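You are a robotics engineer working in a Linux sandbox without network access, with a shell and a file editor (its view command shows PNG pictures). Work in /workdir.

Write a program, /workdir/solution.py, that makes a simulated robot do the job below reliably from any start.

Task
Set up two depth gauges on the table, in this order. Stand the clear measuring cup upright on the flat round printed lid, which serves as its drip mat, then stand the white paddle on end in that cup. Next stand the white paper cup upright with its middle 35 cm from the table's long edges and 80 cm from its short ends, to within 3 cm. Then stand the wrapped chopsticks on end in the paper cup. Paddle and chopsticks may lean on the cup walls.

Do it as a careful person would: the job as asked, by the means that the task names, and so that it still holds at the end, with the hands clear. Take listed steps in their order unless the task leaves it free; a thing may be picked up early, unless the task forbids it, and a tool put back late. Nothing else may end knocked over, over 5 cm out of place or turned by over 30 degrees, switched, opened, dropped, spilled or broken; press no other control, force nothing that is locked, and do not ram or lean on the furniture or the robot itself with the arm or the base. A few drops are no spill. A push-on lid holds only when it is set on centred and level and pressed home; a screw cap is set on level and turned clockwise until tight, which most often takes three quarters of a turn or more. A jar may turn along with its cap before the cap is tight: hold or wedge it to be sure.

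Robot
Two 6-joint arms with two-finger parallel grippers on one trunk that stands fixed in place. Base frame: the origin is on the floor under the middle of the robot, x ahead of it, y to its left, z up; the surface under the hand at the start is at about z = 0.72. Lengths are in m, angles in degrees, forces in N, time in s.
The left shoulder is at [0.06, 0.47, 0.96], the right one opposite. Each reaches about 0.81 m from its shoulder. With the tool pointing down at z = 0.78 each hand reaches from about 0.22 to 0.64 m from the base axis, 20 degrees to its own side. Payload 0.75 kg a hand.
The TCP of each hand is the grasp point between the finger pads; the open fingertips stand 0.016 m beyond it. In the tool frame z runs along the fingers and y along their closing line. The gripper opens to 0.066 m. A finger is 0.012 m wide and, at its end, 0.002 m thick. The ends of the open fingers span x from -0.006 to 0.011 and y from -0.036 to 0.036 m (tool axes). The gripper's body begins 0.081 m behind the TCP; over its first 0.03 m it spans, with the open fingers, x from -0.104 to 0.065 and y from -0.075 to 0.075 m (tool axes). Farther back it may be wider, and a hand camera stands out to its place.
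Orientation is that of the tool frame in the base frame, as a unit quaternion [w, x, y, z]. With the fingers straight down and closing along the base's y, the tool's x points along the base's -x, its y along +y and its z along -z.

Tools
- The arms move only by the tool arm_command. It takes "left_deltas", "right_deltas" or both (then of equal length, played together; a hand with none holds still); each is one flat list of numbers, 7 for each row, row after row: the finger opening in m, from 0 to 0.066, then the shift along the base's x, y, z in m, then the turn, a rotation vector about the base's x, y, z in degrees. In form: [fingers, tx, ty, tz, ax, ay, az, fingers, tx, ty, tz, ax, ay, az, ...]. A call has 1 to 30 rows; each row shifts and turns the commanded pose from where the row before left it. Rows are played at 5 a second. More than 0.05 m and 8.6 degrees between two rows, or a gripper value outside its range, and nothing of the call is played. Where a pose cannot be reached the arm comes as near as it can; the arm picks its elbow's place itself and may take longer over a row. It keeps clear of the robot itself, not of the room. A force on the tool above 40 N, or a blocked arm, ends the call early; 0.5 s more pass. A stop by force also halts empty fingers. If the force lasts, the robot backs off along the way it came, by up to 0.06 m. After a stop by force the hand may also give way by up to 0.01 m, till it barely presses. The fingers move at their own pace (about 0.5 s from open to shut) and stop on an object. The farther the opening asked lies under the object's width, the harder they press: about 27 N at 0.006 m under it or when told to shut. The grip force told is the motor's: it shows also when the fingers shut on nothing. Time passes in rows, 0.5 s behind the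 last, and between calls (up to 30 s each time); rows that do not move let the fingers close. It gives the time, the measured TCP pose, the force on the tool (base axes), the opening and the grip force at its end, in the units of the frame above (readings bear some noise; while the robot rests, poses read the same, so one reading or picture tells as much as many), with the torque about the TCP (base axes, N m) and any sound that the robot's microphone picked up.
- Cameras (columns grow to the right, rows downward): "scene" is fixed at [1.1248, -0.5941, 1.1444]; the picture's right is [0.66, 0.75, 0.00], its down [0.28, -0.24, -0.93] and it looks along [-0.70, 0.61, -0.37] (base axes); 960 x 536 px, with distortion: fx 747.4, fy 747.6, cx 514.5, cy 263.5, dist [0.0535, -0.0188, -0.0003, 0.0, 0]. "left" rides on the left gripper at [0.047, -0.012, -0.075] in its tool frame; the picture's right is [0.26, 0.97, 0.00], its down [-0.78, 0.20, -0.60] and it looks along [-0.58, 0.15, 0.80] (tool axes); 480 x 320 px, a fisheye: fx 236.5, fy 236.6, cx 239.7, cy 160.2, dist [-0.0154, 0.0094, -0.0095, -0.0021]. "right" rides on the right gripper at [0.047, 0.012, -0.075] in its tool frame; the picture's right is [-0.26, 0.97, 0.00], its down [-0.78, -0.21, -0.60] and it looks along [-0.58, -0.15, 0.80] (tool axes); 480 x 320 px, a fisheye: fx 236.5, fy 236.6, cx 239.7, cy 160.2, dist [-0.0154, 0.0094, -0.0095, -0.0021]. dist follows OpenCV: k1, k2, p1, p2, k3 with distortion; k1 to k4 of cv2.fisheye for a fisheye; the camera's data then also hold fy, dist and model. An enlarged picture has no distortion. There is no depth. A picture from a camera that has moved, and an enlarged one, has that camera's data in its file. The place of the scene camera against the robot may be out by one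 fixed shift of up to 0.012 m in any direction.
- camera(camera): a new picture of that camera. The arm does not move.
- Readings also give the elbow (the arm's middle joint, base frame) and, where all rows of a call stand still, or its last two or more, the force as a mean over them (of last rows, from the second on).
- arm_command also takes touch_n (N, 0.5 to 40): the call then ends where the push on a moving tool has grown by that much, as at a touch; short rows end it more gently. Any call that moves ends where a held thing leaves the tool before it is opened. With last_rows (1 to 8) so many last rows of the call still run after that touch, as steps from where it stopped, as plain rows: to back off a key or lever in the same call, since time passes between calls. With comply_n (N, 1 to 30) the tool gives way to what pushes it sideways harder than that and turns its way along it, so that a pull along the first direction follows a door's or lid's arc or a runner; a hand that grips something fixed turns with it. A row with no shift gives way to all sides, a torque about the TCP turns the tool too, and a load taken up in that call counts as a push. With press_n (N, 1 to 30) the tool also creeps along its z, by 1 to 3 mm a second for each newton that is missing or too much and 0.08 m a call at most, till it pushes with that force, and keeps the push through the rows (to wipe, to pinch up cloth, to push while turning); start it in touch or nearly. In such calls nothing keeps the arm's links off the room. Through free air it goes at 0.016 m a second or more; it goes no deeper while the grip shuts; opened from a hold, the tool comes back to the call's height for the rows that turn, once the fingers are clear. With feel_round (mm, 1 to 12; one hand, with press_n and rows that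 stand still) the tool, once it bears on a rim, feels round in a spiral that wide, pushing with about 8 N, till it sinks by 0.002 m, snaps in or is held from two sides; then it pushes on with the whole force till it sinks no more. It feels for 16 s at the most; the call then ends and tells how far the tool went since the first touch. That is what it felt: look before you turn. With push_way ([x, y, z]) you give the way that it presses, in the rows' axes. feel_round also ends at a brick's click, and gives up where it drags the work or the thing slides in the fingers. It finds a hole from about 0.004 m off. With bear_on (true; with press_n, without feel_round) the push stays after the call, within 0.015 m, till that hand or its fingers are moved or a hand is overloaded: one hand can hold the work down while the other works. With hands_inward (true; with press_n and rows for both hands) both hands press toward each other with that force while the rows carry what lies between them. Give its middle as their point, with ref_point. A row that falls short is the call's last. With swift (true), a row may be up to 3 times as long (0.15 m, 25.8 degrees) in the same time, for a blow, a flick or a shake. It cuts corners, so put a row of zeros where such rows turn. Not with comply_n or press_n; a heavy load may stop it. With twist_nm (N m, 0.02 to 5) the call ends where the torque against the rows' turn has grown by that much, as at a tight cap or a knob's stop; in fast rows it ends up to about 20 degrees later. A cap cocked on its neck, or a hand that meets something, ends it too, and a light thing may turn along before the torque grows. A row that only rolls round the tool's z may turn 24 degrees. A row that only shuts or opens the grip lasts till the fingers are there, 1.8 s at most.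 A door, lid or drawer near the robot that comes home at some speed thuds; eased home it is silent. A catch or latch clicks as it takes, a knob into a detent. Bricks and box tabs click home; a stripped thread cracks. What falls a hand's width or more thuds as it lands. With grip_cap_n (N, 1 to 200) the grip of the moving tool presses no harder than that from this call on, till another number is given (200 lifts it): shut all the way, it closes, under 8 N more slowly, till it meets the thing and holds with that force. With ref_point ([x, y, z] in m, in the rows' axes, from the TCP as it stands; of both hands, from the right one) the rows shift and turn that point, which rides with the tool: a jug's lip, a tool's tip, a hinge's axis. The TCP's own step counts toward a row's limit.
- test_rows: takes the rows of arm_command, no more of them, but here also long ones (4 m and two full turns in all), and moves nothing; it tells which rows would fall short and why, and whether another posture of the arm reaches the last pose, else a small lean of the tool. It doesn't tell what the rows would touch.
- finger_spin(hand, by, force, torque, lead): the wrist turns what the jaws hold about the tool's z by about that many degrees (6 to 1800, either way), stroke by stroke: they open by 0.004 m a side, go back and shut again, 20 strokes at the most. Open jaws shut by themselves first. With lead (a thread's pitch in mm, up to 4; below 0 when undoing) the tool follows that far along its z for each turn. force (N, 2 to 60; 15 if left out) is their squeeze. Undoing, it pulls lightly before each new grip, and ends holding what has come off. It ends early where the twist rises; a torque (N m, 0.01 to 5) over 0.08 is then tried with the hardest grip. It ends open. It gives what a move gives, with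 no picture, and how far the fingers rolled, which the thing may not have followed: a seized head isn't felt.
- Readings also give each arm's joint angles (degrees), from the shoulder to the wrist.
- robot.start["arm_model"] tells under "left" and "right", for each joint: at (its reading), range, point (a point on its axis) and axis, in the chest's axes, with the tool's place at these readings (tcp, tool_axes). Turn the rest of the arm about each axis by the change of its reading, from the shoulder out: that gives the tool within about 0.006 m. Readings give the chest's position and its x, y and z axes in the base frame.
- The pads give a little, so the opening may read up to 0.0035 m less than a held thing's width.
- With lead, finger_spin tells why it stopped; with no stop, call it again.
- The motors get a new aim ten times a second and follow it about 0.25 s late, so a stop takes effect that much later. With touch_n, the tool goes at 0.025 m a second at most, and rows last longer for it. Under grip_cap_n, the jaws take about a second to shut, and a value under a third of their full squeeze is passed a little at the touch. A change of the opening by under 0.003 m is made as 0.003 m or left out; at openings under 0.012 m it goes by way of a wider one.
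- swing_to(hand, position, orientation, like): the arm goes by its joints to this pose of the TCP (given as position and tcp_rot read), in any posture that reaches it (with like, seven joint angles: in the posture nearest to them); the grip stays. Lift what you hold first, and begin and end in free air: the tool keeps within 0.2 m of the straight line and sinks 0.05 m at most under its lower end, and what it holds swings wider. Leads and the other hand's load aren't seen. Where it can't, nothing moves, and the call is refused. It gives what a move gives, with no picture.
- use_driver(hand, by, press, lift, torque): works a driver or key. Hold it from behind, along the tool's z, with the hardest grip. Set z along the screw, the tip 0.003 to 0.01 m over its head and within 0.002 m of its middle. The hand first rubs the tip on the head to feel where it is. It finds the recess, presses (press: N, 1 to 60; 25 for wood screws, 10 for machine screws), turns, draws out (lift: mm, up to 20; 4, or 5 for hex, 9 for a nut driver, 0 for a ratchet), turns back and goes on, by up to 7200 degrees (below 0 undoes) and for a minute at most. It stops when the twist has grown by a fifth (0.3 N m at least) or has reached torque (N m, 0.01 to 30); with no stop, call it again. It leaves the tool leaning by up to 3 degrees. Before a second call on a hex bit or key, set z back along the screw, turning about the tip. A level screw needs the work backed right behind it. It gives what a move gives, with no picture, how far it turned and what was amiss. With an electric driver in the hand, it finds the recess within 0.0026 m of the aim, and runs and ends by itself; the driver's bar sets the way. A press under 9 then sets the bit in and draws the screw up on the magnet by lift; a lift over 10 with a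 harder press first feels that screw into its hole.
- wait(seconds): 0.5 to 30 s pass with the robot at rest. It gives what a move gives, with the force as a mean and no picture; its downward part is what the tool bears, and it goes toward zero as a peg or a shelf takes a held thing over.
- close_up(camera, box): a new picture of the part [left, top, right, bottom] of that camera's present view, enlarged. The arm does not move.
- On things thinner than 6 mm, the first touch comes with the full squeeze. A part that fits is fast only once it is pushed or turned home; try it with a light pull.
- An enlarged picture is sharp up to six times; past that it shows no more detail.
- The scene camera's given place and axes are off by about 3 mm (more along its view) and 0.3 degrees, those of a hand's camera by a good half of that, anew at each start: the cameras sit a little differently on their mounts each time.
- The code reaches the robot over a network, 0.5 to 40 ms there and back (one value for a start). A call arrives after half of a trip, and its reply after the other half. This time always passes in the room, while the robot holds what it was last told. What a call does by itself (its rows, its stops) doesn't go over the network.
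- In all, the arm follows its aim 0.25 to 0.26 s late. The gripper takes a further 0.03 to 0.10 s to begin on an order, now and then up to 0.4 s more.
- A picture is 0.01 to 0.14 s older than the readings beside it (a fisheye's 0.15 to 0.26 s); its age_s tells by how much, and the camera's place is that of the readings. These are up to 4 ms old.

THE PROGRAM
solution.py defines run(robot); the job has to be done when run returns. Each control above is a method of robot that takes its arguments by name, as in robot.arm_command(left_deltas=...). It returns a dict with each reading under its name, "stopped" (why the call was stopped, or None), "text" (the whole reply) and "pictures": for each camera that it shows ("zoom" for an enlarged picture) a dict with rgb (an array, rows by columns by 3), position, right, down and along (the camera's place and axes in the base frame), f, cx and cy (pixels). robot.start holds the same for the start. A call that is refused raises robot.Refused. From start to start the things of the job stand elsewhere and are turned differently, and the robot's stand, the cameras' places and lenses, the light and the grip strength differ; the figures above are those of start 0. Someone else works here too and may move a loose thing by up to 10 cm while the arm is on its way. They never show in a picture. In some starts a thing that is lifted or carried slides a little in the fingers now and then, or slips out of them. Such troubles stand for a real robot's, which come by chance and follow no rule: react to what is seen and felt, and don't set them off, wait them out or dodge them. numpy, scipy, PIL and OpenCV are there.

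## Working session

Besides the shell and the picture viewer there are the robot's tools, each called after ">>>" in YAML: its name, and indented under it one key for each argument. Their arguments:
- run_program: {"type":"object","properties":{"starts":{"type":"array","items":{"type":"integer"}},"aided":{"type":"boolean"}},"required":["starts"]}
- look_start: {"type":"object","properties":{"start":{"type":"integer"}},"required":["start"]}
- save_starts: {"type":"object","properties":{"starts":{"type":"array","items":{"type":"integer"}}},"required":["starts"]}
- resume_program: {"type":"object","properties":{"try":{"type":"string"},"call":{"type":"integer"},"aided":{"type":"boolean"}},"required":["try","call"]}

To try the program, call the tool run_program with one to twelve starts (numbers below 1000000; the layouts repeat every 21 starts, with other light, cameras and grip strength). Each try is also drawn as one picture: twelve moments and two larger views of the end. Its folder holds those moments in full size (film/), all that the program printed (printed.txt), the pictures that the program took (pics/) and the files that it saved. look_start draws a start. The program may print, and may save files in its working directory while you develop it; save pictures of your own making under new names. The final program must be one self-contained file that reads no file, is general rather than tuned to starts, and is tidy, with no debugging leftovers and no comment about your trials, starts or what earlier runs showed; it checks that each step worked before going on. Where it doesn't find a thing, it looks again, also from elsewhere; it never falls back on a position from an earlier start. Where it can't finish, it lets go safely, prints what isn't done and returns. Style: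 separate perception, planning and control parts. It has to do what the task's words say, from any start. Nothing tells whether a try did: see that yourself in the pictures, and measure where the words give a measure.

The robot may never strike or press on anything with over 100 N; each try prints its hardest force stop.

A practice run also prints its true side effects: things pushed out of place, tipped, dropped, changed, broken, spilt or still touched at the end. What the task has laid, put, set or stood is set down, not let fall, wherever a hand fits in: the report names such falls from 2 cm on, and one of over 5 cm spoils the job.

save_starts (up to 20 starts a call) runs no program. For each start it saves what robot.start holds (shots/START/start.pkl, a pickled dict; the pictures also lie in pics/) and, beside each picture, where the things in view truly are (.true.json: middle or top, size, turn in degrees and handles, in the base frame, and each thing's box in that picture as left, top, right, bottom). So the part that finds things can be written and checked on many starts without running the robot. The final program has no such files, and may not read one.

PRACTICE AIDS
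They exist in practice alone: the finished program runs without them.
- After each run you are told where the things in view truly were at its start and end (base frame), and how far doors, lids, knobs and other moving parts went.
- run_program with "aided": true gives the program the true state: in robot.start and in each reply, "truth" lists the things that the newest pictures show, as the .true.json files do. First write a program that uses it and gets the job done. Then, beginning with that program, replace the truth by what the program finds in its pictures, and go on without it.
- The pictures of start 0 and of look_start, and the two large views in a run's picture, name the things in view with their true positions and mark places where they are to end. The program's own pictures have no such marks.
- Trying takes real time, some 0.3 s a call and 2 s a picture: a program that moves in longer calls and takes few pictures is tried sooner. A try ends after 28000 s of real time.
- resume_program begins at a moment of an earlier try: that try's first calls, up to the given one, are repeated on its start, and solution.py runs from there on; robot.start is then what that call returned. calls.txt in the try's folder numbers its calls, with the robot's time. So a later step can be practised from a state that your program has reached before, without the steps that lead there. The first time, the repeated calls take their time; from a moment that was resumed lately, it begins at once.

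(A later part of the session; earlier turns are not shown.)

>>> run_program:
  starts: [612,613,614,615,616,617,618,619,620,621,622,623]

```text
start 612: the program ran to its end; ended at 277 s after 190 calls; force stops 0; side effects: none; picture: runs/047_start612/film.png
truly, at the start (base frame, m): measuring cup middle [0.59, -0.469, 0.765], turned -179.0 degrees; moulded cup lid middle [0.663, -0.19, 0.722], turned 163.0 degrees; mixing paddle middle [0.546, 0.153, 0.724], turned -64.0 degrees; beaker top [0.59, -0.469, 0.724], turned -179.0 degrees; paper cup middle [0.265, -0.357, 0.773], turned 92.0 degrees; first drawing table top [0.5, -0.05, 0.72], turned 180.0 degrees; wrapped chopsticks middle [0.411, 0.116, 0.722], turned 89.0 degrees; line cup top [0.265, -0.357, 0.724], turned 92.0 degrees; soup spoon middle [0.555, -0.55, 0.726], turned 180.0 degrees
truly, at the end (base frame, m): measuring cup middle [0.657, -0.195, 0.77], turned -130.0 degrees; moulded cup lid middle [0.663, -0.19, 0.722], turned 163.0 degrees; mixing paddle middle [0.642, -0.229, 0.824], turned 66.0 degrees; beaker top [0.657, -0.195, 0.729], turned -130.0 degrees; paper cup middle [0.501, -0.04, 0.773], turned -115.0 degrees; first drawing table top [0.5, -0.05, 0.72], turned 180.0 degrees; wrapped chopsticks middle [0.502, -0.01, 0.813], turned 89.0 degrees; line cup top [0.501, -0.04, 0.724], turned -115.0 degrees

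start 613: the program ran to its end; ended at 308 s after 232 calls; force stops 0; side effects: none; picture: runs/047_start613/film.png
truly, at the start (base frame, m): measuring cup middle [0.522, -0.457, 0.765], turned -25.0 degrees; moulded cup lid middle [0.532, -0.187, 0.722], turned 44.0 degrees; mixing paddle middle [0.487, 0.085, 0.724], turned -120.0 degrees; beaker top [0.522, -0.457, 0.724], turned -25.0 degrees; paper cup middle [0.336, -0.307, 0.773], turned 99.0 degrees; first drawing table top [0.5, -0.05, 0.72], turned -180.0 degrees; wrapped chopsticks middle [0.284, 0.222, 0.722], turned 10.0 degrees; line cup top [0.336, -0.307, 0.724], turned 99.0 degrees; soup spoon middle [0.505, -0.55, 0.726], turned 180.0 degrees
truly, at the end (base frame, m): measuring cup middle [0.537, -0.18, 0.77], turned -25.0 degrees; moulded cup lid middle [0.533, -0.186, 0.722], turned 44.0 degrees; mixing paddle middle [0.574, -0.185, 0.824], turned 173.0 degrees; beaker top [0.537, -0.18, 0.729], turned -25.0 degrees; paper cup middle [0.5, -0.05, 0.773], turned 41.0 degrees; first drawing table top [0.5, -0.05, 0.72], turned -180.0 degrees; wrapped chopsticks middle [0.498, -0.02, 0.813], turned 95.0 degrees; line cup top [0.5, -0.05, 0.724], turned 41.0 degrees; soup spoon middle [0.505, -0.55, 0.726], turned 180.0 degrees
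Setback: lost sight of the paddle.

start 614: the program ran to its end; ended at 284 s after 214 calls; force stops 0; side effects: none; picture: runs/047_start614/film.png
truly, at the start (base frame, m): measuring cup middle [0.475, -0.308, 0.765], turned 118.0 degrees; moulded cup lid middle [0.429, -0.149, 0.722], turned -172.0 degrees; mixing paddle middle [0.583, 0.153, 0.724], turned 159.0 degrees; beaker top [0.475, -0.308, 0.724], turned 118.0 degrees; paper cup middle [0.293, -0.37, 0.773], turned 90.0 degrees; first drawing table top [0.55, -0.05, 0.72], turned 180.0 degrees; wrapped chopsticks middle [0.336, 0.146, 0.722], turned 118.0 degrees; line cup top [0.293, -0.37, 0.724], turned 90.0 degrees; soup spoon middle [0.512, -0.55, 0.726], turned 180.0 degrees
truly, at the end (base frame, m): measuring cup middle [0.428, -0.146, 0.77], turned 140.0 degrees; moulded cup lid middle [0.43, -0.149, 0.722], turned -172.0 degrees; mixing paddle middle [0.393, -0.135, 0.824], turned -19.0 degrees; beaker top [0.428, -0.146, 0.729], turned 140.0 degrees; paper cup middle [0.555, -0.051, 0.773], turned 2.0 degrees; first drawing table top [0.55, -0.05, 0.72], turned 180.0 degrees; wrapped chopsticks middle [0.55, -0.021, 0.813], turned -85.0 degrees; line cup top [0.555, -0.051, 0.724], turned 2.0 degrees; soup spoon middle [0.512, -0.55, 0.726], turned 180.0 degrees

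start 615: the program ran to its end; ended at 342 s after 240 calls; force stops 0; side effects: none; picture: runs/047_start615/film.png
truly, at the start (base frame, m): measuring cup middle [0.442, -0.348, 0.765], turned -21.0 degrees; moulded cup lid middle [0.536, -0.175, 0.722], turned -115.0 degrees; mixing paddle middle [0.577, 0.274, 0.724], turned -132.0 degrees; beaker top [0.442, -0.348, 0.724], turned -21.0 degrees; paper cup middle [0.259, -0.239, 0.773], turned 89.0 degrees; first drawing table top [0.5, -0.05, 0.72], turned 180.0 degrees; wrapped chopsticks middle [0.319, 0.211, 0.722], turned -61.0 degrees; line cup top [0.259, -0.239, 0.724], turned 89.0 degrees; soup spoon middle [0.464, -0.55, 0.726], turned 180.0 degrees
truly, at the end (base frame, m): measuring cup middle [0.539, -0.179, 0.77], turned -51.0 degrees; moulded cup lid middle [0.537, -0.175, 0.722], turned -115.0 degrees; mixing paddle middle [0.57, -0.199, 0.824], turned 147.0 degrees; beaker top [0.539, -0.179, 0.729], turned -51.0 degrees; paper cup middle [0.498, -0.048, 0.773], turned -20.0 degrees; first drawing table top [0.5, -0.05, 0.72], turned 180.0 degrees; wrapped chopsticks middle [0.495, -0.018, 0.813], turned 95.0 degrees; line cup top [0.498, -0.048, 0.724], turned -20.0 degrees; soup spoon middle [0.464, -0.55, 0.726], turned 180.0 degrees
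Setback: the paddle slipped out of the fingers.
Setback: the paddle slipped out of the fingers.

start 616: the program ran to its end; ended at 245 s after 169 calls; force stops 1, the hardest at 40 N; side effects: none; picture: runs/047_start616/film.png
truly, at the start (base frame, m): measuring cup middle [0.651, -0.198, 0.765], turned 114.0 degrees; moulded cup lid middle [0.473, -0.207, 0.722], turned 97.0 degrees; mixing paddle middle [0.7, 0.246, 0.724], turned 49.0 degrees; beaker top [0.651, -0.198, 0.724], turned 114.0 degrees; paper cup middle [0.327, -0.308, 0.773], turned -175.0 degrees; first drawing table top [0.6, -0.05, 0.72], turned 180.0 degrees; wrapped chopsticks middle [0.448, 0.303, 0.722], turned 39.0 degrees; line cup top [0.327, -0.308, 0.724], turned -175.0 degrees; soup spoon middle [0.544, -0.55, 0.726], turned 180.0 degrees
truly, at the end (base frame, m): measuring cup middle [0.47, -0.202, 0.77], turned 151.0 degrees; moulded cup lid middle [0.473, -0.207, 0.722], turned 97.0 degrees; mixing paddle middle [0.465, -0.165, 0.824], turned -83.0 degrees; beaker top [0.47, -0.202, 0.729], turned 151.0 degrees; paper cup middle [0.599, -0.05, 0.773], turned 85.0 degrees; first drawing table top [0.6, -0.05, 0.72], turned 180.0 degrees; wrapped chopsticks middle [0.59, -0.021, 0.813], turned -79.0 degrees; line cup top [0.599, -0.05, 0.724], turned 85.0 degrees; soup spoon middle [0.544, -0.55, 0.726], turned 180.0 degrees
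Setback: lost sight of the measuring cup.

start 617: the program ran to its end; ended at 273 s after 190 calls; force stops 0; side effects: none; picture: runs/047_start617/film.png
truly, at the start (base frame, m): measuring cup middle [0.641, -0.374, 0.765], turned -171.0 degrees; moulded cup lid middle [0.692, -0.175, 0.722], turned 143.0 degrees; mixing paddle middle [0.616, 0.09, 0.724], turned -99.0 degrees; beaker top [0.641, -0.374, 0.724], turned -171.0 degrees; paper cup middle [0.412, -0.284, 0.773], turned -14.0 degrees; first drawing table top [0.55, 0.0, 0.72], turned -180.0 degrees; wrapped chopsticks middle [0.385, 0.263, 0.722], turned -46.0 degrees; line cup top [0.412, -0.284, 0.724], turned -14.0 degrees; soup spoon middle [0.655, -0.589, 0.726], turned 180.0 degrees
truly, at the end (base frame, m): measuring cup middle [0.684, -0.181, 0.77], turned 171.0 degrees; moulded cup lid middle [0.693, -0.176, 0.722], turned 143.0 degrees; mixing paddle middle [0.668, -0.214, 0.825], turned 64.0 degrees; beaker top [0.684, -0.181, 0.729], turned 171.0 degrees; paper cup middle [0.553, 0.007, 0.773], turned 90.0 degrees; first drawing table top [0.55, 0.0, 0.72], turned -180.0 degrees; wrapped chopsticks middle [0.58, -0.007, 0.813], turned 153.0 degrees; line cup top [0.553, 0.007, 0.724], turned 90.0 degrees

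start 618: the program ran to its end; ended at 233 s after 167 calls; force stops 0; side effects: none; picture: runs/047_start618/film.png
truly, at the start (base frame, m): measuring cup middle [0.693, -0.469, 0.765], turned 8.0 degrees; moulded cup lid middle [0.685, -0.231, 0.722], turned -156.0 degrees; mixing paddle middle [0.555, 0.137, 0.724], turned 70.0 degrees; beaker top [0.693, -0.469, 0.724], turned 8.0 degrees; paper cup middle [0.299, -0.287, 0.773], turned -94.0 degrees; first drawing table top [0.55, -0.1, 0.72], turned 180.0 degrees; wrapped chopsticks middle [0.278, 0.268, 0.722], turned 86.0 degrees; line cup top [0.299, -0.287, 0.724], turned -94.0 degrees
truly, at the end (base frame, m): measuring cup middle [0.686, -0.232, 0.77], turned 35.0 degrees; moulded cup lid middle [0.684, -0.232, 0.722], turned -156.0 degrees; mixing paddle middle [0.673, -0.266, 0.825], turned 69.0 degrees; beaker top [0.686, -0.232, 0.729], turned 35.0 degrees; paper cup middle [0.55, -0.101, 0.773], turned -170.0 degrees; first drawing table top [0.55, -0.1, 0.72], turned 180.0 degrees; wrapped chopsticks middle [0.543, -0.072, 0.813], turned -81.0 degrees; line cup top [0.55, -0.101, 0.724], turned -170.0 degrees
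Setback: lost sight of the measuring cup.

start 619: the program ran to its end; ended at 266 s after 189 calls; force stops 0; side effects: none; picture: runs/047_start619/film.png
truly, at the start (base frame, m): measuring cup middle [0.666, -0.506, 0.765], turned -25.0 degrees; moulded cup lid middle [0.577, -0.312, 0.722], turned 132.0 degrees; mixing paddle middle [0.532, 0.204, 0.724], turned -169.0 degrees; beaker top [0.666, -0.506, 0.724], turned -25.0 degrees; paper cup middle [0.409, -0.263, 0.773], turned 44.0 degrees; first drawing table top [0.5, -0.15, 0.72], turned -180.0 degrees; wrapped chopsticks middle [0.296, 0.011, 0.722], turned -159.0 degrees; line cup top [0.409, -0.263, 0.724], turned 44.0 degrees
truly, at the end (base frame, m): measuring cup middle [0.586, -0.314, 0.77], turned 0.0 degrees; moulded cup lid middle [0.581, -0.313, 0.722], turned 133.0 degrees; mixing paddle middle [0.61, -0.342, 0.824], turned 130.0 degrees; beaker top [0.586, -0.314, 0.729], turned 0.0 degrees; paper cup middle [0.502, -0.139, 0.773], turned 64.0 degrees; first drawing table top [0.5, -0.15, 0.72], turned -180.0 degrees; wrapped chopsticks middle [0.474, -0.127, 0.813], turned -27.0 degrees; line cup top [0.502, -0.139, 0.724], turned 64.0 degrees

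start 620: the program ran to its end; ended at 299 s after 226 calls; force stops 0; side effects: none; picture: runs/047_start620/film.png
truly, at the start (base frame, m): measuring cup middle [0.636, -0.433, 0.765], turned -135.0 degrees; moulded cup lid middle [0.631, -0.193, 0.722], turned -135.0 degrees; mixing paddle middle [0.697, 0.262, 0.724], turned -66.0 degrees; beaker top [0.636, -0.433, 0.724], turned -135.0 degrees; paper cup middle [0.283, -0.26, 0.773], turned 96.0 degrees; first drawing table top [0.5, -0.05, 0.72], turned 180.0 degrees; wrapped chopsticks middle [0.314, 0.215, 0.722], turned -153.0 degrees; line cup top [0.283, -0.26, 0.724], turned 96.0 degrees; soup spoon middle [0.527, -0.55, 0.726], turned 180.0 degrees
truly, at the end (base frame, m): measuring cup middle [0.638, -0.189, 0.77], turned -139.0 degrees; moulded cup lid middle [0.631, -0.193, 0.722], turned -136.0 degrees; mixing paddle middle [0.66, -0.159, 0.824], turned -126.0 degrees; beaker top [0.638, -0.189, 0.729], turned -139.0 degrees; paper cup middle [0.498, -0.048, 0.773], turned 13.0 degrees; first drawing table top [0.5, -0.05, 0.72], turned 180.0 degrees; wrapped chopsticks middle [0.497, -0.017, 0.813], turned -87.0 degrees; line cup top [0.498, -0.048, 0.724], turned 13.0 degrees; soup spoon middle [0.527, -0.55, 0.726], turned 180.0 degrees

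start 621: the program ran to its end; ended at 225 s after 162 calls; force stops 0; side effects: none; picture: runs/047_start621/film.png
truly, at the start (base frame, m): measuring cup middle [0.571, -0.293, 0.765], turned 125.0 degrees; moulded cup lid middle [0.377, -0.128, 0.722], turned 27.0 degrees; mixing paddle middle [0.551, 0.195, 0.724], turned -97.0 degrees; beaker top [0.571, -0.293, 0.724], turned 125.0 degrees; paper cup middle [0.244, -0.273, 0.773], turned 77.0 degrees; first drawing table top [0.55, 0.0, 0.72], turned -180.0 degrees; wrapped chopsticks middle [0.379, 0.168, 0.722], turned 74.0 degrees; line cup top [0.244, -0.273, 0.724], turned 77.0 degrees; soup spoon middle [0.489, -0.5, 0.726], turned 180.0 degrees
truly, at the end (base frame, m): measuring cup middle [0.378, -0.123, 0.77], turned 173.0 degrees; moulded cup lid middle [0.38, -0.125, 0.722], turned 27.0 degrees; mixing paddle middle [0.382, -0.087, 0.824], turned -97.0 degrees; beaker top [0.378, -0.123, 0.729], turned 173.0 degrees; paper cup middle [0.546, 0.004, 0.773], turned -3.0 degrees; first drawing table top [0.55, 0.0, 0.72], turned -180.0 degrees; wrapped chopsticks middle [0.542, -0.026, 0.813], turned 87.0 degrees; line cup top [0.546, 0.004, 0.724], turned -3.0 degrees; soup spoon middle [0.489, -0.5, 0.726], turned 180.0 degrees

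start 622: the program ran to its end; ended at 300 s after 207 calls; force stops 0; side effects: none; picture: runs/047_start622/film.png
truly, at the start (base frame, m): measuring cup middle [0.736, -0.306, 0.765], turned 13.0 degrees; moulded cup lid middle [0.62, -0.105, 0.722], turned -124.0 degrees; mixing paddle middle [0.692, 0.201, 0.724], turned 117.0 degrees; beaker top [0.736, -0.306, 0.724], turned 13.0 degrees; paper cup middle [0.329, -0.356, 0.773], turned -10.0 degrees; first drawing table top [0.45, 0.0, 0.72], turned 180.0 degrees; wrapped chopsticks middle [0.383, 0.095, 0.722], turned 9.0 degrees; line cup top [0.329, -0.356, 0.724], turned -10.0 degrees; soup spoon middle [0.555, -0.545, 0.726], turned 180.0 degrees
truly, at the end (base frame, m): measuring cup middle [0.627, -0.106, 0.77], turned 39.0 degrees; moulded cup lid middle [0.619, -0.107, 0.722], turned -124.0 degrees; mixing paddle middle [0.662, -0.094, 0.824], turned -161.0 degrees; beaker top [0.627, -0.106, 0.729], turned 39.0 degrees; paper cup middle [0.449, -0.002, 0.773], turned -53.0 degrees; first drawing table top [0.45, 0.0, 0.72], turned 180.0 degrees; wrapped chopsticks middle [0.449, -0.033, 0.813], turned 91.0 degrees; line cup top [0.449, -0.002, 0.724], turned -53.0 degrees; soup spoon middle [0.555, -0.545, 0.726], turned 180.0 degrees
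Setback: lost sight of the paddle.

start 623: the program ran to its end; ended at 257 s after 181 calls; force stops 0; side effects: none; picture: runs/047_start623/film.png
truly, at the start (base frame, m): measuring cup middle [0.449, -0.431, 0.765], turned -99.0 degrees; moulded cup lid middle [0.532, -0.254, 0.722], turned -148.0 degrees; mixing paddle middle [0.509, 0.154, 0.724], turned -146.0 degrees; beaker top [0.449, -0.431, 0.724], turned -99.0 degrees; paper cup middle [0.304, -0.44, 0.773], turned -159.0 degrees; first drawing table top [0.55, -0.1, 0.72], turned -180.0 degrees; wrapped chopsticks middle [0.351, 0.139, 0.722], turned 104.0 degrees; line cup top [0.304, -0.44, 0.724], turned -159.0 degrees; soup spoon middle [0.488, -0.6, 0.726], turned 180.0 degrees
truly, at the end (base frame, m): measuring cup middle [0.538, -0.255, 0.77], turned -93.0 degrees; moulded cup lid middle [0.531, -0.256, 0.722], turned -148.0 degrees; mixing paddle middle [0.565, -0.281, 0.824], turned 136.0 degrees; beaker top [0.538, -0.255, 0.729], turned -93.0 degrees; paper cup middle [0.549, -0.089, 0.773], turned 120.0 degrees; first drawing table top [0.55, -0.1, 0.72], turned -180.0 degrees; wrapped chopsticks middle [0.519, -0.086, 0.813], turned -9.0 degrees; line cup top [0.549, -0.089, 0.724], turned 120.0 degrees; soup spoon middle [0.488, -0.6, 0.726], turned 180.0 degrees
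```

View /workdir/runs/046_start611/film.png

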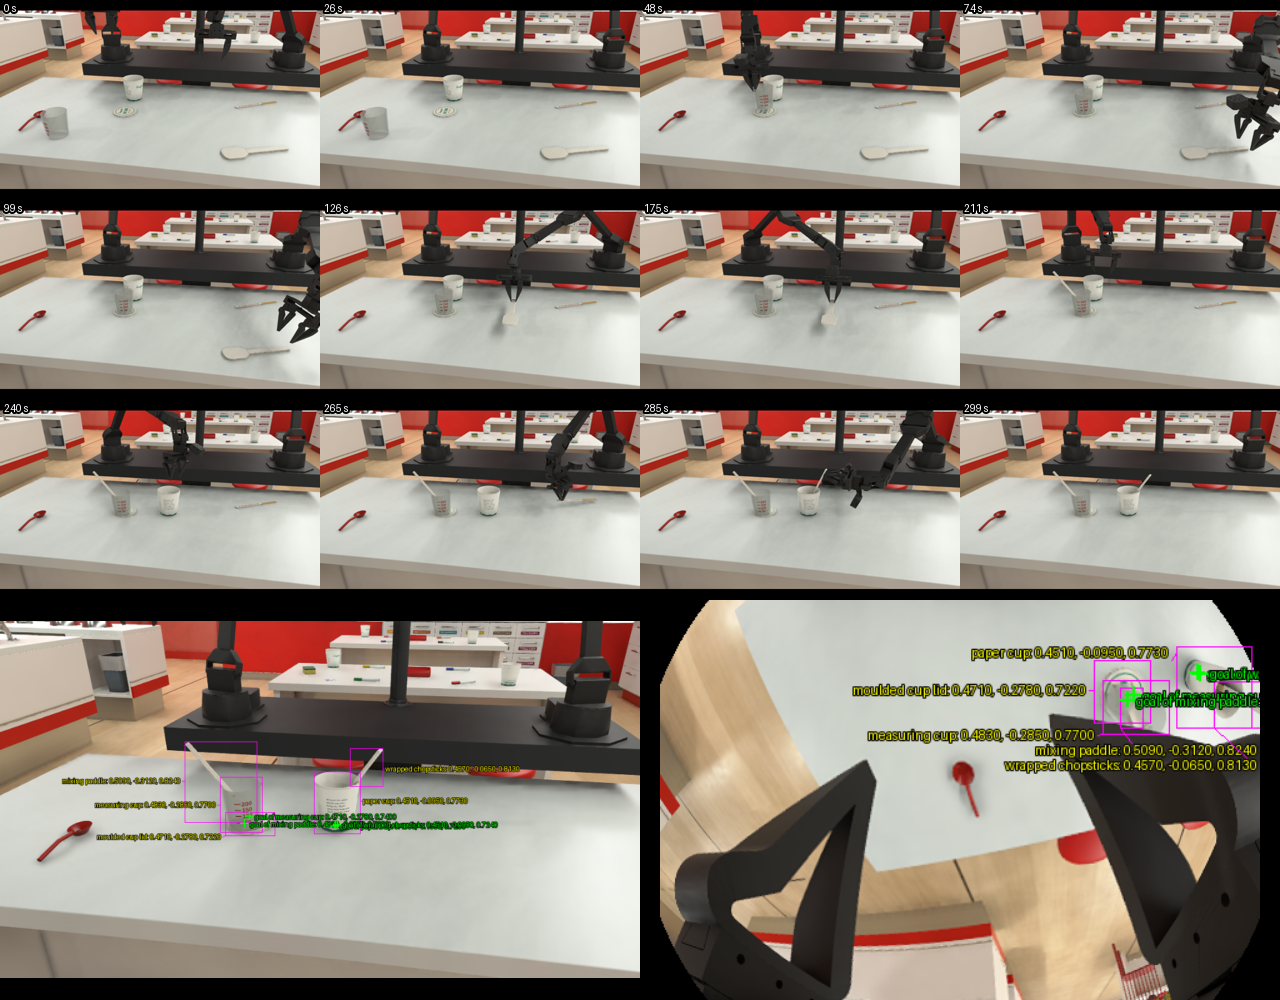

